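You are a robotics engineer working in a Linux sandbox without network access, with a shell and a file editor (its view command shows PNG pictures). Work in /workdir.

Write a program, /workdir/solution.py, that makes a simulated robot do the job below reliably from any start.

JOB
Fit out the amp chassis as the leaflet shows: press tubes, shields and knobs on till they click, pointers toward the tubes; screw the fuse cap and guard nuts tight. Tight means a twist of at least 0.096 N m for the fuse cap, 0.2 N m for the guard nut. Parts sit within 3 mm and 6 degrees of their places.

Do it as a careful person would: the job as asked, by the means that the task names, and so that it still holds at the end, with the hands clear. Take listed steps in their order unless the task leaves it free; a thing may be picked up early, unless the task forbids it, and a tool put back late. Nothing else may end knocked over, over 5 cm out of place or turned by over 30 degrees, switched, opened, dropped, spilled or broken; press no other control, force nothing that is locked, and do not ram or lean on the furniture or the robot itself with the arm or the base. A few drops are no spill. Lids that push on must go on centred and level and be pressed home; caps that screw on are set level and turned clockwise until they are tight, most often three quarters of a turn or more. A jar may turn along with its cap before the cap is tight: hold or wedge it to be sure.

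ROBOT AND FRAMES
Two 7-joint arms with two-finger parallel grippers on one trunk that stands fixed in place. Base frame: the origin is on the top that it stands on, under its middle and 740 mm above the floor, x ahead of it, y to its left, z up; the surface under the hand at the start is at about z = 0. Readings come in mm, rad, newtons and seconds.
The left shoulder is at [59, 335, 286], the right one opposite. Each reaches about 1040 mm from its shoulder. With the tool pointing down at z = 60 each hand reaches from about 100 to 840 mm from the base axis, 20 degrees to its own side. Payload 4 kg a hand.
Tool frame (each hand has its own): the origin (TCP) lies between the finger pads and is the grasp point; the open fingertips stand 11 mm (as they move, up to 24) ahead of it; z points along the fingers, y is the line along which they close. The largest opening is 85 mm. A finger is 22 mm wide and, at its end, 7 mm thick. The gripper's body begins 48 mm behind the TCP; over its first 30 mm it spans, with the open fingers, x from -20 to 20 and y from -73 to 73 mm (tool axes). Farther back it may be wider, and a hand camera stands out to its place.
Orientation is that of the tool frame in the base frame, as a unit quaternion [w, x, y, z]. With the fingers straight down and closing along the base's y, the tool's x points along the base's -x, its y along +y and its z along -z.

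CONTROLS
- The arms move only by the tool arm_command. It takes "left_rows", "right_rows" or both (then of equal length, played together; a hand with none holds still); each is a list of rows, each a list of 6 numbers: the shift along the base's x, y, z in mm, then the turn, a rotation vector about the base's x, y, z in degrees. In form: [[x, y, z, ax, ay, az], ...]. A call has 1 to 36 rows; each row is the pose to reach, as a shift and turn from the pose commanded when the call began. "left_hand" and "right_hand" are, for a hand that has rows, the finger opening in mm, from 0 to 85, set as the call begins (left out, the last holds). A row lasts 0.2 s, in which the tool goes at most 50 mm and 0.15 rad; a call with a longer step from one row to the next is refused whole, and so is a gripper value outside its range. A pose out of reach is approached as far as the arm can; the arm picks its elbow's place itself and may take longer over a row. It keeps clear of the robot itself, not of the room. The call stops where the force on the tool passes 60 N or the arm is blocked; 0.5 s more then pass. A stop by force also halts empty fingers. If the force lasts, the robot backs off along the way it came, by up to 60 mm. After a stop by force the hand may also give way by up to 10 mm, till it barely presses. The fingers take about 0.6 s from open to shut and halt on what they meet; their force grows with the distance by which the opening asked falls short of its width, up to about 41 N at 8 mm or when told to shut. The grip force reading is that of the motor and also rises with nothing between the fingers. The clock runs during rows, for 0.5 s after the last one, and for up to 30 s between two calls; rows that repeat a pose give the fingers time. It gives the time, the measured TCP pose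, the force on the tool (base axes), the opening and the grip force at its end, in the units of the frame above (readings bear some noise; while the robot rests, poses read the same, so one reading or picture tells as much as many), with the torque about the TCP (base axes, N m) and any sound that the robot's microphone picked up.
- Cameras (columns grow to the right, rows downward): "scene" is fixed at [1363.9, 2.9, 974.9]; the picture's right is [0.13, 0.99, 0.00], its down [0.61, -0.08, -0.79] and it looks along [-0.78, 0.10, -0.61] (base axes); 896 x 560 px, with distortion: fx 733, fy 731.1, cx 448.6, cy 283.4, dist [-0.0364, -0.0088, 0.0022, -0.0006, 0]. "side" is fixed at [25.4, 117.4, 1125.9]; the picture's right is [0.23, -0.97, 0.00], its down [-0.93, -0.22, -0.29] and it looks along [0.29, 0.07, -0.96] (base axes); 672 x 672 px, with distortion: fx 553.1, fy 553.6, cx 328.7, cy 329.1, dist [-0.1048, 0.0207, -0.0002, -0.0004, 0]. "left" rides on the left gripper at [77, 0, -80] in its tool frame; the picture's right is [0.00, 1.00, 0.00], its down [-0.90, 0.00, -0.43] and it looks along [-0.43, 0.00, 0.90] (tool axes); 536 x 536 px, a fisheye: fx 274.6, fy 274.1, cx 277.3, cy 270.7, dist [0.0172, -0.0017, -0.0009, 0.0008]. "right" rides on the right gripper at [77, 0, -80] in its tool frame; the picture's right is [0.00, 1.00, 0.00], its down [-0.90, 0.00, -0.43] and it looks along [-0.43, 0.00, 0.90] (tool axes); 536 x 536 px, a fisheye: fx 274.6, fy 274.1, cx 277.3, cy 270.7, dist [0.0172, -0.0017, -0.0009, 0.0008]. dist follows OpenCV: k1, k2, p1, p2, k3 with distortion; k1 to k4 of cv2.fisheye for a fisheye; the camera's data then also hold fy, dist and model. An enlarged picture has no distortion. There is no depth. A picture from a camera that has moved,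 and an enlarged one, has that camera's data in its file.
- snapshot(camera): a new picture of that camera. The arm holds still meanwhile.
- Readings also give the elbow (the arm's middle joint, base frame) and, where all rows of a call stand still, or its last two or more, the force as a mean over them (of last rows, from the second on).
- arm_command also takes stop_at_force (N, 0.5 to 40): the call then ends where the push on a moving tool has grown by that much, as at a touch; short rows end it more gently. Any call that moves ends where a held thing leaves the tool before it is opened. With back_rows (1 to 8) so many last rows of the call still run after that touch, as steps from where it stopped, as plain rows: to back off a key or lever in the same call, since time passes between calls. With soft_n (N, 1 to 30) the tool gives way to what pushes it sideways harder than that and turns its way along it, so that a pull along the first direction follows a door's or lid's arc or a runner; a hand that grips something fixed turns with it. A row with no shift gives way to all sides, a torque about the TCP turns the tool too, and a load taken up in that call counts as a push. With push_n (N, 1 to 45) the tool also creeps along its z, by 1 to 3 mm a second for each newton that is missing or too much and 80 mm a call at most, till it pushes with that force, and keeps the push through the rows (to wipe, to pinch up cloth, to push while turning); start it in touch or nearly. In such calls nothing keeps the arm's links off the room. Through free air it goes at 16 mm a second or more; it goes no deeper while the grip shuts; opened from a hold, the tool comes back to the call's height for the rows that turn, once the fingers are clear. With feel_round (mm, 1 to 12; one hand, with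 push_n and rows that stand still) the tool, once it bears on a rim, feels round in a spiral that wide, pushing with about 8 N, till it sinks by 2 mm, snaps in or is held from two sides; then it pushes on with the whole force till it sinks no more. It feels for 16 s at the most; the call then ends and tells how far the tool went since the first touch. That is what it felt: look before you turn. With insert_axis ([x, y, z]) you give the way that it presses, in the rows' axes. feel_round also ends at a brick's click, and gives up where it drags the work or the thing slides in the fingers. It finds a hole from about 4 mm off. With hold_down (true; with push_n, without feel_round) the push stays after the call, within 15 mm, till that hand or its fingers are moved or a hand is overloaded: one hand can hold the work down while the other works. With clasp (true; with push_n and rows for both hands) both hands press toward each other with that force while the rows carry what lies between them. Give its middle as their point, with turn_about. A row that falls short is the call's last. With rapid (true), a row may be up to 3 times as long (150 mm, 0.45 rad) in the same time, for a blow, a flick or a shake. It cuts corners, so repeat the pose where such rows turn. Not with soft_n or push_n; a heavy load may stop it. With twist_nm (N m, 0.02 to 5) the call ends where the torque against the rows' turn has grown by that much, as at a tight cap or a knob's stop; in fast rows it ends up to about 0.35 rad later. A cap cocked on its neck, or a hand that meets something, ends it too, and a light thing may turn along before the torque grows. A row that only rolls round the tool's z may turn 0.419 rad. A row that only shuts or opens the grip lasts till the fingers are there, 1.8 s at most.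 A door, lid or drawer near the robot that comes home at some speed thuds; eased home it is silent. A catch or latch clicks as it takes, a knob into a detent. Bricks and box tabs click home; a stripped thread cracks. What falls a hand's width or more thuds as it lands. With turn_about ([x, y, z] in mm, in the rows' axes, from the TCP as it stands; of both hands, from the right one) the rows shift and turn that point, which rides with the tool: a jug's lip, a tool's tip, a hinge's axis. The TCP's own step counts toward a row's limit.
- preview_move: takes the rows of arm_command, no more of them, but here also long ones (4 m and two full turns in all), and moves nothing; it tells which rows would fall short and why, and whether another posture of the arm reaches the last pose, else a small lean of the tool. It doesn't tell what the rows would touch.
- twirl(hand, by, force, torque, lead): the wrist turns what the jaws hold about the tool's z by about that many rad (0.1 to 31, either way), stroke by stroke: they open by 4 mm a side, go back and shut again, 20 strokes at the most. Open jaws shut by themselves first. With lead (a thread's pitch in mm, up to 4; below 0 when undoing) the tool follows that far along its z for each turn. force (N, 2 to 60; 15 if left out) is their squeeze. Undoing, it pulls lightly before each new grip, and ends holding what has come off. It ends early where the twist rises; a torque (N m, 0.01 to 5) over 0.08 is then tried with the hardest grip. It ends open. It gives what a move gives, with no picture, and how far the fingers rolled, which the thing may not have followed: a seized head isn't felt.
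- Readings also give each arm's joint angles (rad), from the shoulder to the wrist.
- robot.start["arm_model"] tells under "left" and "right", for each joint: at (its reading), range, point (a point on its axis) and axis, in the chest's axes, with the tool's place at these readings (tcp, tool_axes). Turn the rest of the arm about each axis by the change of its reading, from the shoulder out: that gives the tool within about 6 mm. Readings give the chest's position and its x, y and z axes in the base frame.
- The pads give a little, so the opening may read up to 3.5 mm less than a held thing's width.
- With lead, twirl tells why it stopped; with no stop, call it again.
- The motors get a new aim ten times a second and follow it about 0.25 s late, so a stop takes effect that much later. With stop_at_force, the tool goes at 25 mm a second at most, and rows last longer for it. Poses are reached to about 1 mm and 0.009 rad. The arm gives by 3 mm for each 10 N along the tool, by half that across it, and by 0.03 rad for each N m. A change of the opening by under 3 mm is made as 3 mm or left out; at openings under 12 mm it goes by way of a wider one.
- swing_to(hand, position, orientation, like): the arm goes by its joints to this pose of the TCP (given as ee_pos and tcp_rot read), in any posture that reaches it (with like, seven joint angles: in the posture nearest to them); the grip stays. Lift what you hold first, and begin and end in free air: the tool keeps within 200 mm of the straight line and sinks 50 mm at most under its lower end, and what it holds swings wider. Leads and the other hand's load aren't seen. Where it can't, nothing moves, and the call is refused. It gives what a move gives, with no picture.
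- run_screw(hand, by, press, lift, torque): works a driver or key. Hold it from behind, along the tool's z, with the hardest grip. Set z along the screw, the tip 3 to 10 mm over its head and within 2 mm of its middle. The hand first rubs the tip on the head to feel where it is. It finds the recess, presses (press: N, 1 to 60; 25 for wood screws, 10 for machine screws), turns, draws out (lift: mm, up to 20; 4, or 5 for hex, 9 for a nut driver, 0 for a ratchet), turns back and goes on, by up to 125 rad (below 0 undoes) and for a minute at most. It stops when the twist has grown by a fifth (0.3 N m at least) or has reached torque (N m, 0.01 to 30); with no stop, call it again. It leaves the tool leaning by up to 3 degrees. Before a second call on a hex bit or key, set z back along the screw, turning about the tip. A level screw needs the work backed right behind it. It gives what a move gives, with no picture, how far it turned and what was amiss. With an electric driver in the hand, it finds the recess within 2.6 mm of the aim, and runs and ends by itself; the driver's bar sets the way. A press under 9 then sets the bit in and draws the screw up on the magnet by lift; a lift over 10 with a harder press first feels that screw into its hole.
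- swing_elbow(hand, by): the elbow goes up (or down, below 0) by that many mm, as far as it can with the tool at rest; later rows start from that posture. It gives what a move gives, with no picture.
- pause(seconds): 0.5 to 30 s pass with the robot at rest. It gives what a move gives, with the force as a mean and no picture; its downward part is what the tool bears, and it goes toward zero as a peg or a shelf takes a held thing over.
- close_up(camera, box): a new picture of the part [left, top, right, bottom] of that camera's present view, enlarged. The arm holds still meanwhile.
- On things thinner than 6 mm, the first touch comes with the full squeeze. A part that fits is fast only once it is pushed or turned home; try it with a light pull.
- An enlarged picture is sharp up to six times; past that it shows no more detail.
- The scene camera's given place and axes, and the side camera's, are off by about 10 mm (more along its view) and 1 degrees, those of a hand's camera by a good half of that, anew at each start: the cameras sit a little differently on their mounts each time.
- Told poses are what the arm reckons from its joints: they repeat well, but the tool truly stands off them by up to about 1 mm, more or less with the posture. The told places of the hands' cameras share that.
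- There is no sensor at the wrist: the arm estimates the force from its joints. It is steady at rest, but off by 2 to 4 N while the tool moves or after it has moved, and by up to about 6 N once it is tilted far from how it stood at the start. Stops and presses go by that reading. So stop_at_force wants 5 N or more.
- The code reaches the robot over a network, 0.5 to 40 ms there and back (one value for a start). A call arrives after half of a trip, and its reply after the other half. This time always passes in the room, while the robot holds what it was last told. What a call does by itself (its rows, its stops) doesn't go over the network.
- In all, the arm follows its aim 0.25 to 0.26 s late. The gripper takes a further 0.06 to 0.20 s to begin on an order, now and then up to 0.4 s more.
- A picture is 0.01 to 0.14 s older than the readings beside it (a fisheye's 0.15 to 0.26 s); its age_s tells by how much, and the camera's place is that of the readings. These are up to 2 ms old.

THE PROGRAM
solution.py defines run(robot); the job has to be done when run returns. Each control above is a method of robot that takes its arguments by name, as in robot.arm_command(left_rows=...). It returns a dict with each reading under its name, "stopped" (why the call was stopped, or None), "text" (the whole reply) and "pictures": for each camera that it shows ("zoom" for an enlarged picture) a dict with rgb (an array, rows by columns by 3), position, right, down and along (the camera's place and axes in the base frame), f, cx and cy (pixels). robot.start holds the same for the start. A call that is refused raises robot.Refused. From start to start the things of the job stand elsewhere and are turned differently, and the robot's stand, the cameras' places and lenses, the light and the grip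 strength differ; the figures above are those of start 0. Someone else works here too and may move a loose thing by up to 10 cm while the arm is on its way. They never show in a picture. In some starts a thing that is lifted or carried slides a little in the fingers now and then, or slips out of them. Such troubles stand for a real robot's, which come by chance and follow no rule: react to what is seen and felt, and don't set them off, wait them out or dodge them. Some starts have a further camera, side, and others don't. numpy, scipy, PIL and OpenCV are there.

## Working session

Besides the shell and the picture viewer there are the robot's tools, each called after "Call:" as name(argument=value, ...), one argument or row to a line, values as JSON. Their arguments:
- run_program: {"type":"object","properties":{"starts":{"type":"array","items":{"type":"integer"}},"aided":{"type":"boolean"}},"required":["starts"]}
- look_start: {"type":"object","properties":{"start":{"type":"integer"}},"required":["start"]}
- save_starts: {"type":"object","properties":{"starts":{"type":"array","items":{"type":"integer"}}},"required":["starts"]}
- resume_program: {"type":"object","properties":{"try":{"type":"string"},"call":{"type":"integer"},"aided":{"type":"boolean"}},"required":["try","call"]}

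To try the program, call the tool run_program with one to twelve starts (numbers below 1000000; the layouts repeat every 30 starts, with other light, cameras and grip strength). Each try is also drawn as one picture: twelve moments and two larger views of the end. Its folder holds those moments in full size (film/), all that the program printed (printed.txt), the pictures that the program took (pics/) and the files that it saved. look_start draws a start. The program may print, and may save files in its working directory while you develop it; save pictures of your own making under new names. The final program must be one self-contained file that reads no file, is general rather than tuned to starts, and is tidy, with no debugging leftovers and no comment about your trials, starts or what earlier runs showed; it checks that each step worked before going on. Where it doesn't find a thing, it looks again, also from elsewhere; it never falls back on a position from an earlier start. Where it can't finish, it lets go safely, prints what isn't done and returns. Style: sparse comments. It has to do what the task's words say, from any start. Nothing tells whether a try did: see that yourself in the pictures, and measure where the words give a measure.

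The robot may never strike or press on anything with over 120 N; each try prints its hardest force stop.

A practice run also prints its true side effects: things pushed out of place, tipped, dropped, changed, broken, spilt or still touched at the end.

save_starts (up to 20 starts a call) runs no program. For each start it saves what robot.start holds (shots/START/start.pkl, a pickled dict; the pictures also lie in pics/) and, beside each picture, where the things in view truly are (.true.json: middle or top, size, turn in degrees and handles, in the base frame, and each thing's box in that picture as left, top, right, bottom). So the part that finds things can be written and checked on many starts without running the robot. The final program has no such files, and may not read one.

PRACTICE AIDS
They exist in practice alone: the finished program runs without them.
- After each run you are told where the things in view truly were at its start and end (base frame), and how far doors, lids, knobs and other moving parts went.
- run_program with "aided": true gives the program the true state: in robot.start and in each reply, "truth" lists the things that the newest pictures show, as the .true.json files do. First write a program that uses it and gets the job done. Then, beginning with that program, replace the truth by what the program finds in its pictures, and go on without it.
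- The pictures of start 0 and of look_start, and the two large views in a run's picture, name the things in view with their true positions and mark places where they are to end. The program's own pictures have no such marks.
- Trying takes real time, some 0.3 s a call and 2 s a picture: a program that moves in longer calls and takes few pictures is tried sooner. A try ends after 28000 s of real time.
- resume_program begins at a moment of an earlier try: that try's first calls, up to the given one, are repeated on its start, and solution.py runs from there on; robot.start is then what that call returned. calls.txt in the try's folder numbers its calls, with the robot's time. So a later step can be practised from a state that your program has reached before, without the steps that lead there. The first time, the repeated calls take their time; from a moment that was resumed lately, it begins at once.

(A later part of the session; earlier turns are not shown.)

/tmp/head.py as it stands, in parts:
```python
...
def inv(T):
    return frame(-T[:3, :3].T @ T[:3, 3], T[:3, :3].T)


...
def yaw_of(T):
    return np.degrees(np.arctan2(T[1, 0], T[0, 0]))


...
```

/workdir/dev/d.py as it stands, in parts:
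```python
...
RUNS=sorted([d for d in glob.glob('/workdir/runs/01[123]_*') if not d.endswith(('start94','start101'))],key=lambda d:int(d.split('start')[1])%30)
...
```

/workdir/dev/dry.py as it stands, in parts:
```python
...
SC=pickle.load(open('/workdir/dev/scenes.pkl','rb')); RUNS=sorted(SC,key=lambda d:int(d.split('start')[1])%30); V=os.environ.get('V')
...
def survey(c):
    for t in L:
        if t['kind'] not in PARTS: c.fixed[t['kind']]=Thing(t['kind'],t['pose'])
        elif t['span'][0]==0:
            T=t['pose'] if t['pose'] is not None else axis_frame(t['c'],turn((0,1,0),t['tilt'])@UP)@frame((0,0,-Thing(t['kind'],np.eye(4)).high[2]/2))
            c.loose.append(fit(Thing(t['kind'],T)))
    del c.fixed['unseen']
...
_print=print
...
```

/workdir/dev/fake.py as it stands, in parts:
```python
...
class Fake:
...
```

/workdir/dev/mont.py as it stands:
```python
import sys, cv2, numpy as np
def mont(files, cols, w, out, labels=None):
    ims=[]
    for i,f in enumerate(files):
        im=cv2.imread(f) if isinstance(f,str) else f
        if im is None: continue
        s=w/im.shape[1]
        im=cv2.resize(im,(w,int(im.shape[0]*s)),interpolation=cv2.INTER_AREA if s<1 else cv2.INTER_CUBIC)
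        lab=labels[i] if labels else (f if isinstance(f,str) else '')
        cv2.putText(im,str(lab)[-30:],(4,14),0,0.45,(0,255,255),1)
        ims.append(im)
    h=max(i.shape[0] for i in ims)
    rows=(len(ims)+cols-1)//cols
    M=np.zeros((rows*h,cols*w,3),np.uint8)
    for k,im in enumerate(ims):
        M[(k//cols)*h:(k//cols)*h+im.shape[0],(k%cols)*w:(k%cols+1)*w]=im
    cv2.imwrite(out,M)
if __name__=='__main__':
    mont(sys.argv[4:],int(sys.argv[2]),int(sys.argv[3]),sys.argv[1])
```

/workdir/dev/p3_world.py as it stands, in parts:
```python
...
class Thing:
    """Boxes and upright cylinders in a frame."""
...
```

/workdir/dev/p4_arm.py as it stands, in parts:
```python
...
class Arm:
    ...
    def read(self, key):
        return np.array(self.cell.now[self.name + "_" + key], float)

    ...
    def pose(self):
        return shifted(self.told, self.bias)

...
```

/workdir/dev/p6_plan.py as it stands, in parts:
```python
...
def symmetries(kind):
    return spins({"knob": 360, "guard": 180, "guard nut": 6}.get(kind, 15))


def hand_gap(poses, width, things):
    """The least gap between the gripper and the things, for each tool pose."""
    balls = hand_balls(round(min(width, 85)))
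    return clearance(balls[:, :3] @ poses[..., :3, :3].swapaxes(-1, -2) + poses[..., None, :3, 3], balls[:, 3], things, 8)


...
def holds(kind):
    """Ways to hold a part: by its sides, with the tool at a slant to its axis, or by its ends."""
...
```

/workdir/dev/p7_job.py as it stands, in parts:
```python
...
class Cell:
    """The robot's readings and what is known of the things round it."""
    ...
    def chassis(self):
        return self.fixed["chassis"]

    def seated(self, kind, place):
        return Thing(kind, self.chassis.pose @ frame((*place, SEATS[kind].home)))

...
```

```bash
cd /workdir && cat dev/p5_sight.py dev/build.py dev/patch.py dev/dry.py
```

```text
# ---------------------------------------------------------------- sight

# A small U-Net that marks, for each layer, the pixels inside that layer's outlines.
# Each step has a kind (fold down, residual, up, plain, output), a kernel size and a number of channels.
NETWORK = [("d", 3, 24), ("r", 3, 24), ("d", 1, 40), ("r", 3, 40), ("d", 1, 64), ("r", 3, 64), ("d", 1, 80),
           ("r", 3, 80), ("r", 3, 80), ("r", 3, 80), ("u", 1, 64), ("r", 3, 64), ("r", 3, 64), ("u", 1, 40),
           ("r", 3, 40), ("r", 3, 40), ("p", 1, 72), ("o", 1, len(LAYERS))]


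def quarter_turn(n):
    """How n channels trade places when the picture turns by a quarter."""
    k = np.arange(n)
    return np.where((k < 8) | (n < 20), k, k // 4 * 4 + (k + 1) % 4)


@functools.cache
def weights():
    """Kernels and biases; weights that a quarter turn maps onto each other are stored once."""
    data, out, before = io.BytesIO(lzma.decompress(base64.b85decode("".join(WEIGHTS.split())))), [], 3
    for kind, size, n in NETWORK:
        order = quarter_turn(before)
        if kind == "d":
            order = np.rot90(np.arange(4 * before).reshape(2, 2, before))[..., order].ravel()
        index = first = np.arange(size * size * len(order) * n).reshape(size, size, -1, n)
        for _ in range(3):
            index = np.rot90(index)[:, :, order][..., quarter_turn(n)]
            first = np.minimum(first, index)
        slot = np.unique(first.ravel(), return_inverse=True)[1].reshape(size * size, -1, n)
        scale, *bias = np.frombuffer(data.read(4 * n + 4), "<f4")
        out.append((np.frombuffer(data.read(slot.max() + 1), np.int8)[slot] * scale, np.array(bias)))
        before = n
    return out


def segment(rgb):
    x, skips = np.sqrt(rgb.astype(np.float32) / 255) * 4 - 2, []
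    for (kind, size, n), (kernel, bias) in zip(NETWORK, weights()):
        if kind == "d":
            skips.append(x)
            x = np.dstack([x[i::2, j::2] for i in (0, 1) for j in (0, 1)])
        side = len(x)
        wide = side + size - 1
        flat = np.pad(x, ((size // 2, size // 2 + 1), (size // 2, size // 2), (0, 0))).reshape(-1, x.shape[2])
        y = bias + sum(flat[k // size * wide + k % size:][:side * wide] @ w for k, w in enumerate(kernel))
        y = y.reshape(side, wide, n)[:, :side]
        if kind == "u":
            x = cv2.resize(y, None, fx=2, fy=2) + skips.pop()
        else:
            x = y if kind == "o" else np.maximum(y + x if kind == "r" else y, 0)
    return dict(zip(LAYERS, np.ascontiguousarray(x.transpose(2, 0, 1))))


class View:
    """The network's layers for one enlarged picture, with the poses of the tool and its camera."""

    def __init__(self, rgb, f, centre, tool, mount, depth, width, grain=0.85):
        side = 16 * round(len(rgb) * np.clip(depth / f / grain, 0.2, 1.6) / 16)
        self.finer = functools.cache(lambda: View(rgb, f, centre, tool, mount, depth, width, 0.47)) if depth / f < 0.7 else None
        self.layers = segment(cv2.resize(rgb, (side, side), interpolation=cv2.INTER_AREA if side < len(rgb) else cv2.INTER_LINEAR))
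        self.size = side // 4
        self.f, self.c = f * self.size / len(rgb), centre * self.size / len(rgb) - 0.5
        self.tool, self.pose = tool, tool @ mount
        balls = hand_balls(round(min(width, 85)))
        balls = balls[(balls[:, 2] > -100) & (np.abs(balls[:, 0]) < 30)]
        P = apply(tool, balls[:, :3])
        uv, r = self.project(P), (balls[:, 3] + 6) * self.f / self.depth(P)
        rise = r[:, None] ** 2 - (np.arange(self.size) - uv[:, :1]) ** 2
        self.hand_top = np.where(rise > 0, uv[:, 1:] - np.sqrt(np.abs(rise)), self.size).min(0)

    def suited(self, kind):
        return self.finer() if kind in SMALL and self.finer else self

    @property
    def eye(self):
        return self.pose[:3, 3]

    def depth(self, P):
        return (P - self.eye) @ self.pose[:3, 2]

    def project(self, P):
        X = (P - self.eye) @ self.pose[:3, :3]
        return X[..., :2] / np.maximum(X[..., 2:], 0.1) * self.f + self.c

    def rays(self, uv):
        return np.insert((uv - self.c) / self.f, 2, 1, -1) @ self.pose[:3, :3].T

    def shows(self, uv, past_hand=False):
        inside = (np.abs(uv - self.size / 2 + 0.5) < self.size / 2 - 2).all(-1)
        return inside & (past_hand | (uv[..., 1] < self.hand_top[np.clip(uv[..., 0], 0, self.size - 1).astype(int)]))

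    def chance(self, layer, uv):
        flat = uv.reshape(-1, 2).astype(np.float32)
        grid = np.resize(flat, (len(flat) // 256 + 1, 256, 2))
        logit = cv2.remap(self.layers[layer], grid, None, cv2.INTER_LINEAR, borderMode=cv2.BORDER_REPLICATE)
        return expit(logit.ravel()[:len(flat)].reshape(uv.shape[:-1]))

    def edges(self, thing, reach, past_hand=False):
        """Rows along the thing's outlines: a point, its outward way, how far out the edge lies, its weight and the most it could weigh."""
        rows = [np.zeros((0, 9))]
        for layer, points in PIECES[thing.kind]:
            P = apply(thing.pose, points)
            P = P[self.depth(P) > 30]
            uv = self.project(P)
            if len(P) < 3 or not self.shows(uv, True).any():
                continue
            a = cv2.convexHull(uv.astype(np.float32), returnPoints=False)[:, 0]
            b = np.roll(a, -1)
            length = norm(uv[b] - uv[a])
            end = np.cumsum(length)
            s = np.arange(0.5, end[-1], max(1.5, end[-1] / 90))
            k = np.searchsorted(end, s)
            X = P[b[k]] + (P[a[k]] - P[b[k]]) * ((end[k] - s) / length[k])[:, None]
            at, normal, mm = self.project(X), unit(uv[b] - uv[a])[k, ::-1] * (1, -1), self.depth(X) / self.f
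            steps = np.linspace(-1, 1, 17) * np.maximum(reach / mm, 2)[:, None]
            chance = self.chance(layer, at[:, None] + normal[:, None] * steps[..., None])
            drop = np.maximum(-np.diff(chance), 0)
            peak = drop ** 3 + 1e-15
            offset = np.sum(peak * (steps[:, 1:] + steps[:, :-1]) / 2, 1) / peak.sum(1)
            clear = np.minimum(2.2 * drop.max(1) / (steps[:, 1] - steps[:, 0]), drop.sum(1))
            outward = np.column_stack([normal, -np.sum(normal * (at - self.c), 1) / self.f]) @ self.pose[:3, :3].T
            trust = np.full(len(X), LAYER_TRUST.get(layer, 1))
            rows.append(np.column_stack([X, outward, offset * mm, trust * clear ** 2, trust])[self.shows(at, past_hand)])
        return np.vstack(rows)


LAYER_TRUST = {"foot": 0.5, "top": 0.7, "deck": 0.15}
SMALL = ("guard nut", "fuse cap", "fuse", "knob")
FREE, FLAT = vec(30, 30, 30, 1, 1, 1), vec(30, 30, 0.01, 1e-5, 1e-5, 1)


def nudged(T, step, about):
    R = turn(step[3:])
    return frame(about + step[:3] + R @ (T[:3, 3] - about), R @ T[:3, :3])


def fit(thing, views, spread=FREE, axes=np.eye(3), reaches=(9, 7, 5, 4, 3, 3), past_hand=False, arm=None):
    """Move the thing onto its outlines, by about the spread at most (mm and rad, in the axes); with an arm, also find its camera's mount."""
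    prior = 1 / np.r_[spread, vec(10, 10, 10, 0.02, 0.02, 0.02) if arm else np.full(6, 1e-7)] ** 2
    total = np.zeros(12)
    for reach in reaches:
        middle, blocks = thing.middle, []
        for view in views:
            rows = view.edges(thing, reach, past_hand)
            X, m, R = rows[:, :3], rows[:, 3:6], view.tool[:3, :3]
            blocks.append(np.hstack([m @ axes, np.cross(X - middle, m) @ axes, -m @ R, -np.cross(X - view.eye, m) @ R, rows[:, 6:8]]))
        J, offset, weight = np.split(np.vstack(blocks), (12, 13), 1)
        step = np.zeros((12, 1))
        for scale in (reach, reach / 3, reach / 6):
            W = J * weight / (1 + ((offset - J @ step) / scale) ** 2)
            step = np.linalg.solve(W.T @ J + np.diag(prior), W.T @ offset - (prior * total)[:, None])
        step = step[:, 0]
        total += step
        thing.pose = nudged(thing.pose, np.r_[axes @ step[:3], axes @ step[3:6]], middle)
        if arm:
            arm.mount = nudged(arm.mount, step[6:], arm.mount[:3, 3])
            for view in views:
                view.pose = view.tool @ arm.mount
    thing.sureness = np.mean(sorted(match(thing, view, past_hand) for view in views)[-2:])
    return thing


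def match(thing, view, past_hand=False):
    """The share of the thing's outline that the view bears out."""
    offset, weight, most = view.edges(thing, 3, past_hand)[:, 6:].T
    return np.sum(weight * np.exp(-(offset / 2) ** 2)) / (most.sum() + 2)


def evidence(views, layer, P):
    """How far the views agree that the points lie within the layer, from -1 to 1."""
    total, seen = 0, 0.3
    for view in views:
        uv = view.project(P)
        shown = view.shows(uv)
        total, seen = total + shown * (2 * view.chance(layer, uv) - 1), seen + shown
    return total / seen


def find_flat(kind, views, floor=0):
    """Where a thing that stands flat fits best, seen from above."""
    grid = np.dstack([*np.meshgrid(np.arange(0, 760, 6), np.arange(-900, 900, 6)), np.zeros((300, 127))])
    rest, layers = LEAFLET if kind == "leaflet" else frame((0, 0, floor)), collections.defaultdict(list)
    for layer, points in PIECES[kind]:
        layers[layer].append(apply(rest, points[points[:, 0] < 90] if kind == "leaflet" else points))
    maps = {layer: evidence(views, layer, grid + UP * pieces[0][:, 2].mean()).astype(np.float32) for layer, pieces in layers.items()}
    best = 0, None
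    for yaw in range(-90, 270 if kind in ("chassis", "tube tray") else 90, 5):
        score = 0
        for layer, pieces in layers.items():
            stamp = np.zeros((101, 101), np.float32)
            for P in pieces:
                cv2.fillConvexPoly(stamp, cv2.convexHull(np.int32((P @ turn(UP, -yaw))[:, :2] / 6 + 50.5)), 1)
            stamp = (2 * stamp - cv2.dilate(stamp, np.ones((5, 5)))) / np.sqrt(stamp.sum())
            score = score + cv2.filter2D(maps[layer] + 0.5 * (maps[layer] != 0), -1, stamp, borderType=cv2.BORDER_CONSTANT)
        if score.max() > best[0]:
            best = score.max(), flat_frame(*grid.reshape(-1, 3)[score.argmax(), :2], yaw) @ rest
    return Thing(kind, best[1]) if best[0] > 3 else None


@functools.cache
def probes(kind):
    """For each piece of a part, points just inside it."""
    rng, out = np.random.default_rng(0), []
    for layer, points in PIECES[kind][:2]:
        P = rng.permutation(points)[:30]
        inward = points.mean(0) - P
        out.append((layer, P + inward * np.minimum(0.5, 2 / norm(inward))[:, None]))
    return out


def search(kind, centre, views):
    """The part, with its middle near the centre, whose pieces fall best within their layers."""
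    rng, middle = np.random.default_rng(0), Thing(kind, np.eye(4)).middle
    p, R = np.tile(centre, (400, 1)), Rotation.random(400, rng).as_matrix()
    for size in (0.7, 0.5, 0.3, 0.2, 0.12, 0.07, 0):
        score = sum(evidence(views, layer, (P - middle) @ R.swapaxes(1, 2) + p[:, None]).mean(1) for layer, P in probes(kind))
        best = np.repeat(np.argsort(-score)[:20], 12)
        noise = rng.normal(size=(len(best), 6)) * size * (np.arange(len(best)) % 12 > 0)[:, None]
        p, R = p[best] + 3 * noise[:, :3], turn(0.7 * noise[:, 3:]) @ R[best]
        R[1::12] = R[1::12] @ spin(1, np.pi)
    return Thing(kind, frame(p[0] - R[0] @ middle, R[0]))


# How a part rests: its lean, and the height of its middle over what it rests on.
RESTS = {"power tube": [(0, 49), (93.4, 16.2)], "rectifier": [(0, 53.8), (89.5, 17.2)], "preamp tube": [(0, 39), (90, 10.4)],
         "shield": [(0, 31.2), (90, 15.9)], "guard nut": [(0, 6.6), (90, 12.3)], "fuse cap": [(0, 11.6), (90, 12.1)],
         "fuse": [(0, 16), (90, 3.1)], "knob": [(0, 10.6)]}


def at_rest(part, views):
    """The part put down exactly on the table, the felt or the deck, if the views agree with that."""
    lean = angle(part.axis, UP)
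    for (rest, height), floor in itertools.product(RESTS[part.kind], (0, 8, DECK)):
        if abs(lean - rest) < (10 if part.kind in SMALL else 5) and abs(floor + height - part.middle[2]) < 3:
            step = np.r_[0, 0, floor + height - part.middle[2], unit(np.cross(UP, part.axis)) * np.radians(rest - lean)]
            exact = fit(Thing(part.kind, nudged(part.pose, step, part.middle)), views, FLAT, reaches=(4, 3, 3))
            if exact.sureness > 0.85 * part.sureness:
                return exact
    return part


def find_parts(kind, views):
    """The parts of a kind that two or more of the views show."""
    if kind == "guard":
        guard = find_flat(kind, views, 8)
        return [guard] if guard and fit(guard, views, vec(30, 30, 9, 0.02, 0.02, 1), reaches=(18, 12, 8, 5, 4, 3)).sureness > 0.2 else []
    layer, heights, views = PIECES[kind][0][0], np.arange(2, 170, 1.5)[:, None], [view.suited(kind) for view in views]
    P = [np.zeros((0, 3))]
    for view in views:
        heat = expit(view.layers["core"]) * expit(view.layers[layer])
        uv = np.argwhere((heat > 0.08) & (heat == cv2.dilate(heat, np.ones((5, 5)))))[:, ::-1]
        P += [view.eye + ray * (heights - view.eye[2]) / min(ray[2], -0.3) for ray in view.rays(uv[view.shows(uv)])]
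    P = np.vstack(P)
    if not len(P):
        return []
    uv = np.array([view.project(P) for view in views])
    votes = np.array([np.sqrt(view.chance("core", at) * view.chance(layer, at)) * view.shows(at) for view, at in zip(views, uv)])
    found = []
    while len(found) < 6 and (support := votes.sum(0) - votes.max(0)).max() > 0.3:
        best = support.argmax()
        near = [views[k] for rank, k in enumerate(np.argsort(-votes[:, best])[:6]) if rank < 2 or votes[k, best] > 0.15]
        part = at_rest(fit(search(kind, P[best], near), near), near)
        votes *= norm(uv - uv[:, best:best + 1]) > 3.5
        if part.sureness > 0.2 and all(norm(part.middle - other.middle) > 12 for other in found):
            found.append(part)
    return sorted(found, key=lambda part: -part.sureness)
# build.py net q [dev|final] [extra patch files]
import sys,pickle,lzma,base64,io,textwrap; sys.path.insert(0,'/workdir/dev')
from nn import *
def quant(w,q):
    step=np.float32(w.std()/q*(.25 if w.size<3000 else 1)); step=max(step,np.float32(abs(w).max()/127)); return np.clip(np.round(w/step),-127,127),step
net,q,mode=sys.argv[1],float(sys.argv[2]),sys.argv[3]; P=pickle.load(open(net,'rb')); b=io.BytesIO()
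for i in range(0,len(P),2):
    k,step=quant(P[i],q); b.write(np.r_[step,P[i+1]].astype('<f4').tobytes()); b.write(np.round(base(i,k)).astype('i1').tobytes())
blob=base64.b85encode(lzma.compress(b.getvalue(),filters=[dict(id=lzma.FILTER_LZMA2,preset=9,lc=0,lp=0,pb=0)])).decode()
src='"""Fit out the amp chassis: tubes, guard and nuts, shields, fuse and cap, knobs."""\n\n'+''.join(open(f'/workdir/dev/{p}.py').read() for p in('p1_core','p2_cam','p3_world','p5_sight','p4_arm','p6_plan','p7_job'))
src+='\n\n# The network\'s weights, packed.\nWEIGHTS = """\n'+'\n'.join(blob[i:i+128] for i in range(0,len(blob),128))+'\n"""\n'
if mode!='final':
    for f in ['patch.py']+sys.argv[4:]: src+='\n'+open('/workdir/dev/'+f).read()
open('/workdir/solution.py','w').write(src); print(len(blob),len(src))
import os,pickle,time,builtins,traceback,sys
np.set_printoptions(precision=1,suppress=True,linewidth=200)
_NAME={'power tube':'power tube','rectifier tube':'rectifier','preamp tube':'preamp tube','tube shield':'shield','guard nut':'guard nut','fuse cap':'fuse cap','fuse':'fuse','pointer knob':'knob','tube guard':'guard'}
class D: cell=None; shots=[]; n=0; truth=[]; f=None; extra=True; cpu=0; last=None
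def log(*a):
    if D.f is None: D.f=open('log.txt','w'); os.makedirs('im',exist_ok=True)
    builtins.print(f"{D.n} {D.cell.now['t']:.0f}" if D.cell else '',*a,file=D.f,flush=True)
def print(*a):
    log('!!',*a)
    if str(a[0]).startswith(('Not','All')): builtins.print(*a,D.cell.now['t'])
def versus(kind,T):
    c=apply(T,(3*(kind=='knob'),0,Thing(kind,T).high[2]/2)); L=[t for t in D.truth if _NAME.get(t['name'])==kind]; own=f'{c} t{angle(T[:3,2],UP):.1f}'
    if not L: return own
    t=min(L,key=lambda t:norm(c-t['centre'])); d=c-t['centre']
    if kind=='knob' and norm(d)>20: return own
    return own+f" err{d} dt{angle(T[:3,2],UP)-t['tilt']:.1f}"+(f" dyaw{(yaw_of(T)-t['yaw'])%180-90:.1f}" if kind in('knob','guard') else '')
_call=Cell.call
def call(s,name,**k):
    D.cell=s; cpu=time.process_time()-D.cpu
    try: r=_call(s,name,**k)
    except Trouble: log('REFUSED',name,k); raise
    D.n+=1; D.truth=r.get('truth',D.truth); D.last=r; h=k.get('hand') or ('left' if 'left_rows' in k else 'right' if 'right_rows' in k else None)
    if h:
        arm=s.arms[HANDS.index(h)]; who=[f.name for f in traceback.extract_stack()[-8:-1] if f.name not in('call','command','line','swing','follow','travel','w')][-2:]
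        note=[l[:150] for l in r['text'].split('\n') if l.startswith(('heard','stopped','fingers','felt','feel','note','since'))]
        log('  ',name[:5],h[0],*who,arm.pose[:3,3],'F',arm.read('force'),f"Mz{arm.read('ft_torque')[2]:.2f} w{arm.width}",*note,'| '+versus(arm.held.kind,arm.load) if arm.held else '',f'cpu{cpu:.0f}' if cpu>3 else '')
        if k.get('feel_round') or name=='twirl': log('TEXT',[l for l in r['text'].split('\n') if not l.startswith(('left_','right_','t:','chest'))])
    D.cpu=time.process_time()
    return r
Cell.call=call
def keep(z,**k):
    c=D.cell; cv2.imwrite(f'im/{len(D.shots)}.jpg',z['rgb'][...,::-1],[cv2.IMWRITE_JPEG_QUALITY,96,cv2.IMWRITE_JPEG_SAMPLING_FACTOR,cv2.IMWRITE_JPEG_SAMPLING_FACTOR_444])
    D.shots.append(dict(k,f=z['f'],c=vec(z['cx'],z['cy'])-.5,call=D.n,t=c.now['t'],truth=D.truth,loose=[(p.kind,p.pose,getattr(p,'sureness',0)) for p in c.loose],done=list(c.done),held=[(a.held.kind,a.load,a.name) for a in c.arms if a.held],arms=[(a.pose,a.width,a.q) for a in c.arms]))
    if len(D.shots)%10==0: dump()
def dump():
    c=D.cell; pickle.dump(dict(shots=D.shots,fixed={k:t.pose for k,t in c.fixed.items()},mount={a.name:a.mount for a in c.arms},shift={a.name:a.shift for a in c.arms}),open('shots.pkl','wb'))
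_picture=Arm.picture
def picture(s,target,half=135):
    v=_picture(s,target,half); tag=[f.name for f in traceback.extract_stack()[-6:-1] if f.name not in('look','w','picture')][-1]
    keep(D.last['pictures']['zoom'],hand=s.name,tool=shifted(v.tool,-s.shift),w=s.width,tag=tag,target=np.array(target)); log('   pic',len(D.shots)-1,tag)
    if D.extra and tag in('insert','install'): scene(target,tag)
    return v
Arm.picture=picture
def scene(target,tag,half=70):
    S=D.cell.robot.start['pictures']['scene']; R=np.column_stack([S['right'],S['down'],S['along']]); X=(target+20*UP-S['position'])@R; u,v=(X[:2]/X[2]*S['f']+(S['cx'],S['cy'])).astype(int).tolist()
    z=D.cell.call('close_up',camera='scene',box=[u-half,v-half,u+half,v+half])['pictures']['zoom']
    keep(z,hand='scene',tool=frame(z['position'],Rotation.from_matrix(np.column_stack([z['right'],z['down'],z['along']])).as_matrix()),w=85,tag=tag,target=np.array(target))
def wrapped(owner,name,before=None,after=None):
    f=owner[name] if isinstance(owner,dict) else getattr(owner,name)
    def w(*a,**k):
        if before: before(*a,**k)
        r=f(*a,**k)
        if after: after(r,*a,**k)
        return r
    owner.__setitem__(name,w) if isinstance(owner,dict) else setattr(owner,name,w)
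G=globals()
wrapped(G,'install',lambda c,k,p:log('== install',k,p))
wrapped(G,'rearrange',lambda c,p,g=None:log('== rearrange',p.kind),lambda r,*a:log('== rearranged',r))
wrapped(G,'push',lambda c,p,arm,q,a,b:log('== push',p.kind,a[:3,3],b[:3,3]))
wrapped(G,'pick',lambda c,p:log(f'== pick {p.arm.name} slant{p.grasp.hold.slant} w{p.grasp.hold.width} open{p.grasp.opening} tilt{tilt(p.grasp.tool):.0f} cost{p.cost:.1f} hold',p.grasp.hold.pose[:3,3]))
wrapped(Cell,'closer',None,lambda r,c,p:log('== closer',p.kind,p.middle,'->',r and f'{versus(r.kind,r.pose)} s{r.sureness:.2f}'))
wrapped(Cell,'survey',None,lambda r,c:log('== survey',c.chassis.pose[:2,3],yaw_of(c.chassis.pose),[a.shift for a in c.arms],*[f'\n     {p.kind} {versus(p.kind,p.pose)} s{p.sureness:.2f}' for p in c.loose]))
_run=run
def run(robot):
    try: _run(robot)
    except Exception: log(traceback.format_exc()); builtins.print(traceback.format_exc()[-600:])
    finally:
        if D.cell: dump()
        for t in D.truth: log('END',t['name'],t['centre'],t['tilt'],t['yaw'])
# plan-level dry run on the labelled layouts: dry.py layouts...
import os,sys,glob,pickle,time,traceback; os.environ['OPENBLAS_NUM_THREADS']='1'; sys.path.insert(0,'/workdir/dev')
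for _p in ('p1_core','p2_cam','p3_world','p5_sight','p4_arm','p6_plan','p7_job','fake'): exec(compile(open(f'/workdir/dev/{_p}.py').read(),_p,'exec'))
np.set_printoptions(precision=0,suppress=True,linewidth=170)
SC=pickle.load(open('/workdir/dev/scenes.pkl','rb')); RUNS=sorted(SC,key=lambda d:int(d.split('start')[1])%30); V=os.environ.get('V')
class FakeView:
    def __init__(s,rgb,f,c,tool,mount,*a): s.tool=tool; s.eye=(tool@mount)[:3,3]
    def suited(s,k): return s
View=FakeView
def fit(t,*a,**k): t.sureness=1; return t
def survey(c):
    for t in L:
        if t['kind'] not in PARTS: c.fixed[t['kind']]=Thing(t['kind'],t['pose'])
        elif t['span'][0]==0:
            T=t['pose'] if t['pose'] is not None else axis_frame(t['c'],turn((0,1,0),t['tilt'])@UP)@frame((0,0,-Thing(t['kind'],np.eye(4)).high[2]/2))
            c.loose.append(fit(Thing(t['kind'],T)))
    del c.fixed['unseen']
Cell.survey=survey; Cell.take_in=lambda *a:None
_grip=Arm.grip
def grip(s,w):
    _grip(s,w)
    if sys._getframe(1).f_code.co_name=='pick' and w<sys._getframe(1).f_locals['hold'].width: s.cell.now[s.name+'_width']=s.cell.robot.now[s.name+'_width']=w+10
Arm.grip=grip
def press(s,most): s.cell.clicked=True
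Arm.press=press
def sink(s,h): s.line(lifted(s.pose,h+2.8-s.load[2,3])); return 2.5
Arm.sink=sink
def screw(arm,kind): arm.cell.robot.now['t']+=150; let_go(arm)
def wrapped(name,f):
    g=globals()[name]
    def w(*a,**k): t0=time.process_time(); f(*a,**k); return g(*a,**k)
    globals()[name]=w
ev=[]
wrapped('push',lambda c,p,*a:ev.append(f'PUSH {p.kind}'))
wrapped('put_down',lambda c,arm,g:ev.append(f'PUT {arm.held.kind} t{angle(arm.held.axis,UP):.0f}'+(f' {arm.held.middle} > {g.poses[0][:3,3]}' if V else '')))
if V: wrapped('pick',lambda c,p:ev.append(f'\n {p.part.kind} {p.arm.name} s{p.grasp.hold.slant} w{p.grasp.hold.width} c{p.cost:.1f}'))
_print=print
def print(*a):
    if not str(a[0]).startswith('All'): ev.append('!! '+str(a[0])[:70])
for n in map(int,sys.argv[1:]):
    L=SC[RUNS[n]]; r=Fake(n); t0=time.process_time(); ev.clear()
    try: run(r)
    except Exception: ev.append(traceback.format_exc()[-700:])
    _print(n,f"robot {r.now['t']:.0f} cpu {time.process_time()-t0:.0f}",'; '.join(k+(f' x{m}' if (m:=len(list(g)))>1 else '') for k,g in itertools.groupby(ev)),flush=True)
```

View /workdir/start0/pics/000_scene.png

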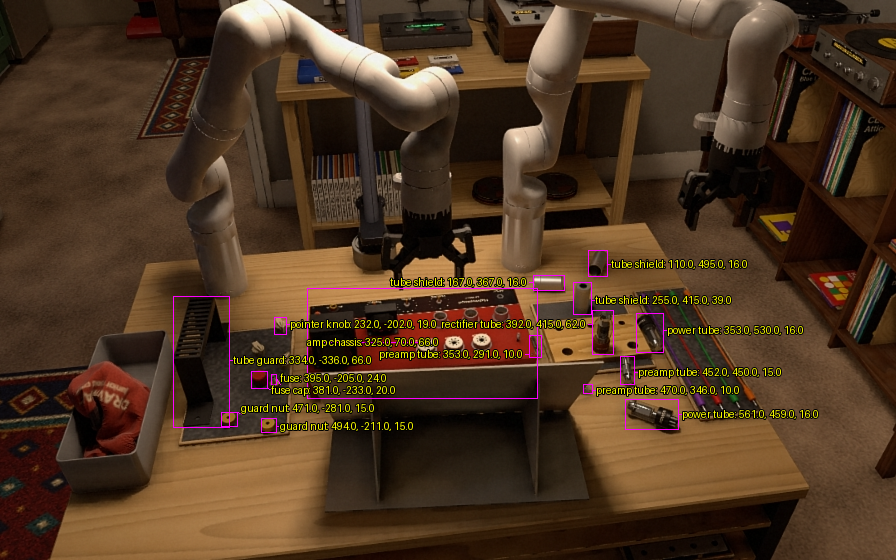

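```bash
cd /workdir && cat /tmp/d.py; cat dev/fake.py; cat > /tmp/e.py <<'EOF'
import sys; sys.argv=sys.argv[:1]
exec(open('/workdir/dev/dry.py').read())
n=0; L=SC[RUNS[n]]; r=Fake(n); cell=Cell(r); cell.survey()
steps=[(kind, place) for kind, seat in SEATS.items() for place in seat.places]
for i,(kind,place) in enumerate(steps):
    if kind in('guard nut','shield'):
        cell.done=steps[:i]; seat=SEATS[kind]; home=cell.seated(kind,place); goal=Goal(home.pose@symmetries(kind),seat.over-seat.home,seat.slant,kind in THREADS)
        for hold in [h for h in holds(kind) if h.slant==0]:
            T=goal.poses@inv(hold.pose); out=[]
            for t in cell.things:
                g=hand_gap(T,hold.width+8,[t])
                if g.min()<1.5: out.append((t.kind,(g>1.5).sum(),round(g.max(),1)))
            g=hand_gap(T,hold.width+8,cell.things)
            _print(kind,place,hold.pose[:3,3],round(hold.cost,1),T[0,2,3].round(1),out,(g>1.5).sum(),g.max().round(1))
            if kind=='guard nut' and place[1]<0 and hold is holds(kind)[0]:
                for s in cell.chassis.solids[:3]: _print(hand_gap(T,hold.width+8,[Thing('x',cell.chassis.pose,[s])]).round())
                _print(hand_gap(T,hold.width+8,[cell.seated(*steps[3])]).round(), yaw_of(T[0])-yaw_of(cell.chassis.pose))
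EOF
python3 /tmp/e.py
```

```text
import sys; sys.argv=['x']
exec(open('/workdir/dev/dry.py').read()); print=_print; np.set_printoptions(precision=1)
for n in range(30):
    L=SC[RUNS[n]]; c=Cell(Fake(n)); c.survey(); c.loose=[]; out=[]
    for kind,seat in SEATS.items():
        for place in seat.places:
            home=c.seated(kind,place); goal=Goal(home.pose@symmetries(kind),seat.over-seat.home,seat.slant,kind in THREADS); H=sorted([h for h in holds(kind) if h.slant==0],key=lambda h:h.cost)[:3]
            out.append(kind[:5]+':'+''.join(a.name[0] if any(placing(a,h,goal,c.things)[0]<np.inf for h in H) else '-' for a in c.arms)); c.done.append((kind,place))
    print(n,c.chassis.pose[:2,3],*[o if not o.endswith('lr') else '.' for o in out])
# kinematic stand-in robot for dry runs
import pickle,json,sys,time
class Fake:
    class Refused(Exception): pass
    def __init__(s,n):
        from truth import truth
        s.start=pickle.load(open(f'/workdir/shots/{n}/start.pkl','rb')); s.start['truth']=truth(n); s.now={k:v for k,v in s.start.items() if k!='pictures'}
        s.kin={h:Kinematics(s.start['arm_model'][h],vec(*s.start['chest position'])) for h in HANDS}; s.n=0
    def setq(s,h,q):
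        P,_,R=s.kin[h].forward(q); *x,w=Rotation.from_matrix(R).as_quat()
        s.now.update({h+'_joint angles':q,h+'_ee_pos':P[7],h+'_tcp_rot':[w,*x]})
    def T(s,h):
        w,*x=s.now[h+'_tcp_rot']; return frame(s.now[h+'_ee_pos'],Rotation.from_quat([*x,w]).as_matrix())
    def reply(s,dt): s.now['t']+=dt; s.n+=1; return dict(s.now,stopped=None,text='')
    def swing_to(s,hand,position,orientation,like):
        d=np.abs(np.array(like)-s.now[hand+'_joint angles']).max(); s.setq(hand,np.array(like)); return s.reply(d/.35+.7)
    def arm_command(s,**k):
        for h in HANDS:
            if h+'_hand' in k: s.now[h+'_width']=k[h+'_hand']
            if h+'_rows' in k:
                T=s.T(h); q=np.array(s.now[h+'_joint angles']); n=len(k[h+'_rows'])
                for r in k[h+'_rows']: q=s.kin[h].track(q,frame(T[:3,3]+r[:3],turn(np.radians(r[3:]))@T[:3,:3]))[0]
                s.setq(h,q)
        return s.reply(.5+.2*n)
    def close_up(s,camera,box):
        C=s.T(camera)@MOUNT
        return dict(s.reply(0),pictures={'zoom':dict(rgb=np.zeros((536,536,3),'u1'),position=C[:3,3],right=C[:3,0],down=C[:3,1],along=C[:3,2],f=440,cx=268,cy=268)})
guard nut (58, 184) [ 0.  0. 32.] 0.8 88.1 [('power tube', np.int64(46), np.float64(8.0)), ('guard', np.int64(11), np.float64(3.0))] 11 3.0
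guard nut (58, 184) [ 0.  0. 28.] 0.1 84.6 [('power tube', np.int64(46), np.float64(8.0)), ('guard', np.int64(0), np.float64(-0.5))] 0 -0.5
guard nut (58, 184) [ 0.  0. 22.] 0.1 78.6 [('chassis', np.int64(0), np.float64(1.1)), ('power tube', np.int64(43), np.float64(8.0)), ('guard', np.int64(0), np.float64(-3.0))] 0 -3.0
guard nut (58, -60) [ 0.  0. 32.] 0.8 88.1 [('chassis', np.int64(16), np.float64(5.0)), ('rectifier', np.int64(42), np.float64(8.0)), ('guard', np.int64(11), np.float64(3.0))] 2 1.6
[8. 8. 8. 8. 8. 8. 8. 8. 8. 8. 8. 8. 8. 8. 8. 8. 8. 8. 8. 8. 8. 8. 8. 8. 8. 8. 8. 8. 8. 8. 8. 8. 8. 8. 8. 8. 8. 8. 8. 8. 8. 8. 8. 8. 8. 8. 8. 8. 8. 8. 8. 8. 8. 8. 8. 8.
 8. 8. 8. 8.]
[-3. -3. -3. -3. -2. -0.  1.  4.  7.  8.  8.  8.  8.  8.  8.  8.  8.  8.  8.  8.  8.  8.  7.  4.  1. -0. -2. -3. -3. -3. -3. -3. -3. -3. -2. -0.  1.  4.  7.  8.  8.  8.
  8.  8.  8.  8.  8.  8.  8.  8.  8.  8.  7.  4.  1. -0. -2. -3. -3. -3.]
[ 8.  8.  8.  8.  8.  8.  8.  7.  5.  3.  2.  0. -0. -0. -0.  0. -0. -0. -0.  0.  2.  3.  5.  7.  8.  8.  8.  8.  8.  8.  8.  8.  8.  8.  8.  8.  8.  7.  5.  3.  2.  0.
 -0. -0. -0.  0. -0. -0. -0.  0.  2.  3.  5.  7.  8.  8.  8.  8.  8.  8.]
[-14. -14. -14. -14. -14. -11. -10.  -8.  -5.  -2.   2.   3.   3.   3.   3.   3.   3.   3.   3.   3.   2.  -2.  -5.  -8. -10. -11. -14. -14. -14. -14. -14. -14. -14.
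 -14. -14. -11. -10.  -8.  -5.  -2.  -1.  -6.  -9.  -9.  -9.  -9.  -9.  -9.  -9.  -6.  -1.  -2.  -5.  -8. -10. -11. -14. -14. -14. -14.] 180.0
guard nut (58, -60) [ 0.  0. 28.] 0.1 84.6 [('chassis', np.int64(12), np.float64(4.6)), ('rectifier', np.int64(37), np.float64(8.0)), ('guard', np.int64(0), np.float64(-0.5))] 0 -0.5
guard nut (58, -60) [ 0.  0. 22.] 0.1 78.6 [('chassis', np.int64(0), np.float64(1.1)), ('rectifier', np.int64(35), np.float64(8.0)), ('guard', np.int64(0), np.float64(-3.0))] 0 -3.0
shield (-16, 45) [ 0.  0. 40.] 0.0 95.1 [('power tube', np.int64(22), np.float64(8.0)), ('guard', np.int64(5), np.float64(8.0))] 5 6.2
shield (-16, 45) [ 0.  0. 49.] 0.2 104.1 [('guard', np.int64(10), np.float64(8.0))] 10 8.0
shield (-16, 45) [ 0.  0. 58.] 0.4 113.1 [('guard', np.int64(10), np.float64(8.0))] 10 8.0
shield (-16, 45) [ 0.  0. 67.] 1.3 122.1 [('guard', np.int64(10), np.float64(8.0))] 10 8.0
shield (-16, 45) [ 0.  0. 37.] 0.1 91.6 [('power tube', np.int64(22), np.float64(8.0)), ('guard', np.int64(5), np.float64(8.0)), ('preamp tube', np.int64(20), np.float64(8.0))] 3 6.2
shield (-16, 45) [ 0.  0. 46.] 0.1 100.6 [('guard', np.int64(10), np.float64(8.0))] 10 6.8
shield (-16, 45) [ 0.  0. 55.] 0.2 109.6 [('guard', np.int64(10), np.float64(8.0))] 10 8.0
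shield (-16, 45) [ 0.  0. 64.] 0.8 118.6 [('guard', np.int64(10), np.float64(8.0))] 10 8.0
shield (-16, 45) [ 0.  0. 31.] 0.2 85.6 [('power tube', np.int64(22), np.float64(8.0)), ('rectifier', np.int64(22), np.float64(8.0)), ('guard', np.int64(5), np.float64(4.9)), ('preamp tube', np.int64(18), np.float64(8.0))] 2 4.3
shield (-16, 45) [ 0.  0. 40.] 0.1 94.6 [('power tube', np.int64(22), np.float64(8.0)), ('guard', np.int64(5), np.float64(8.0))] 5 6.2
shield (-16, 45) [ 0.  0. 49.] 0.1 103.6 [('guard', np.int64(10), np.float64(8.0))] 10 8.0
shield (-16, 45) [ 0.  0. 58.] 0.3 112.6 [('guard', np.int64(10), np.float64(8.0))] 10 8.0
shield (-16, 45) [ 0.  0. 67.] 1.1 121.6 [('guard', np.int64(10), np.float64(8.0))] 10 8.0
shield (-16, 105) [ 0.  0. 40.] 0.0 95.1 [('power tube', np.int64(20), np.float64(8.0)), ('guard', np.int64(5), np.float64(8.0)), ('shield', np.int64(14), np.float64(8.0))] 0 -1.4
shield (-16, 105) [ 0.  0. 49.] 0.2 104.1 [('guard', np.int64(10), np.float64(8.0)), ('shield', np.int64(18), np.float64(8.0))] 4 3.8
shield (-16, 105) [ 0.  0. 58.] 0.4 113.1 [('guard', np.int64(10), np.float64(8.0))] 10 8.0
shield (-16, 105) [ 0.  0. 67.] 1.3 122.1 [('guard', np.int64(10), np.float64(8.0))] 10 8.0
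shield (-16, 105) [ 0.  0. 37.] 0.1 91.6 [('power tube', np.int64(20), np.float64(8.0)), ('guard', np.int64(5), np.float64(8.0)), ('preamp tube', np.int64(20), np.float64(8.0)), ('preamp tube', np.int64(20), np.float64(8.0)), ('shield', np.int64(14), np.float64(8.0))] 0 -1.6
shield (-16, 105) [ 0.  0. 46.] 0.1 100.6 [('guard', np.int64(10), np.float64(8.0)), ('shield', np.int64(14), np.float64(8.0))] 0 1.5
shield (-16, 105) [ 0.  0. 55.] 0.2 109.6 [('guard', np.int64(10), np.float64(8.0))] 10 7.0
shield (-16, 105) [ 0.  0. 64.] 0.8 118.6 [('guard', np.int64(10), np.float64(8.0))] 10 8.0
shield (-16, 105) [ 0.  0. 31.] 0.2 85.6 [('power tube', np.int64(20), np.float64(8.0)), ('guard', np.int64(5), np.float64(4.9)), ('preamp tube', np.int64(18), np.float64(8.0)), ('preamp tube', np.int64(18), np.float64(8.0)), ('shield', np.int64(14), np.float64(8.0))] 0 -1.6
shield (-16, 105) [ 0.  0. 40.] 0.1 94.6 [('power tube', np.int64(20), np.float64(8.0)), ('guard', np.int64(5), np.float64(8.0)), ('shield', np.int64(14), np.float64(8.0))] 0 -1.5
shield (-16, 105) [ 0.  0. 49.] 0.1 103.6 [('guard', np.int64(10), np.float64(8.0)), ('shield', np.int64(18), np.float64(8.0))] 4 3.5
shield (-16, 105) [ 0.  0. 58.] 0.3 112.6 [('guard', np.int64(10), np.float64(8.0))] 10 8.0
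shield (-16, 105) [ 0.  0. 67.] 1.1 121.6 [('guard', np.int64(10), np.float64(8.0))] 10 8.0
shield (-16, 165) [ 0.  0. 40.] 0.0 95.1 [('guard', np.int64(12), np.float64(8.0)), ('shield', np.int64(14), np.float64(8.0))] 4 7.4
shield (-16, 165) [ 0.  0. 49.] 0.2 104.1 [('guard', np.int64(16), np.float64(8.0)), ('shield', np.int64(18), np.float64(8.0))] 10 8.0
shield (-16, 165) [ 0.  0. 58.] 0.4 113.1 [('guard', np.int64(16), np.float64(8.0))] 16 8.0
shield (-16, 165) [ 0.  0. 67.] 1.3 122.1 [('guard', np.int64(16), np.float64(8.0))] 16 8.0
shield (-16, 165) [ 0.  0. 37.] 0.1 91.6 [('guard', np.int64(12), np.float64(8.0)), ('preamp tube', np.int64(20), np.float64(8.0)), ('shield', np.int64(14), np.float64(8.0))] 4 7.4
shield (-16, 165) [ 0.  0. 46.] 0.1 100.6 [('guard', np.int64(16), np.float64(8.0)), ('shield', np.int64(14), np.float64(8.0))] 6 8.0
shield (-16, 165) [ 0.  0. 55.] 0.2 109.6 [('guard', np.int64(16), np.float64(8.0))] 16 8.0
shield (-16, 165) [ 0.  0. 64.] 0.8 118.6 [('guard', np.int64(16), np.float64(8.0))] 16 8.0
shield (-16, 165) [ 0.  0. 31.] 0.2 85.6 [('guard', np.int64(11), np.float64(8.0)), ('preamp tube', np.int64(18), np.float64(8.0)), ('shield', np.int64(14), np.float64(8.0))] 4 7.4
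shield (-16, 165) [ 0.  0. 40.] 0.1 94.6 [('guard', np.int64(12), np.float64(8.0)), ('shield', np.int64(14), np.float64(8.0))] 4 7.4
shield (-16, 165) [ 0.  0. 49.] 0.1 103.6 [('guard', np.int64(16), np.float64(8.0)), ('shield', np.int64(18), np.float64(8.0))] 10 8.0
shield (-16, 165) [ 0.  0. 58.] 0.3 112.6 [('guard', np.int64(16), np.float64(8.0))] 16 8.0
shield (-16, 165) [ 0.  0. 67.] 1.1 121.6 [('guard', np.int64(16), np.float64(8.0))] 16 8.0
```

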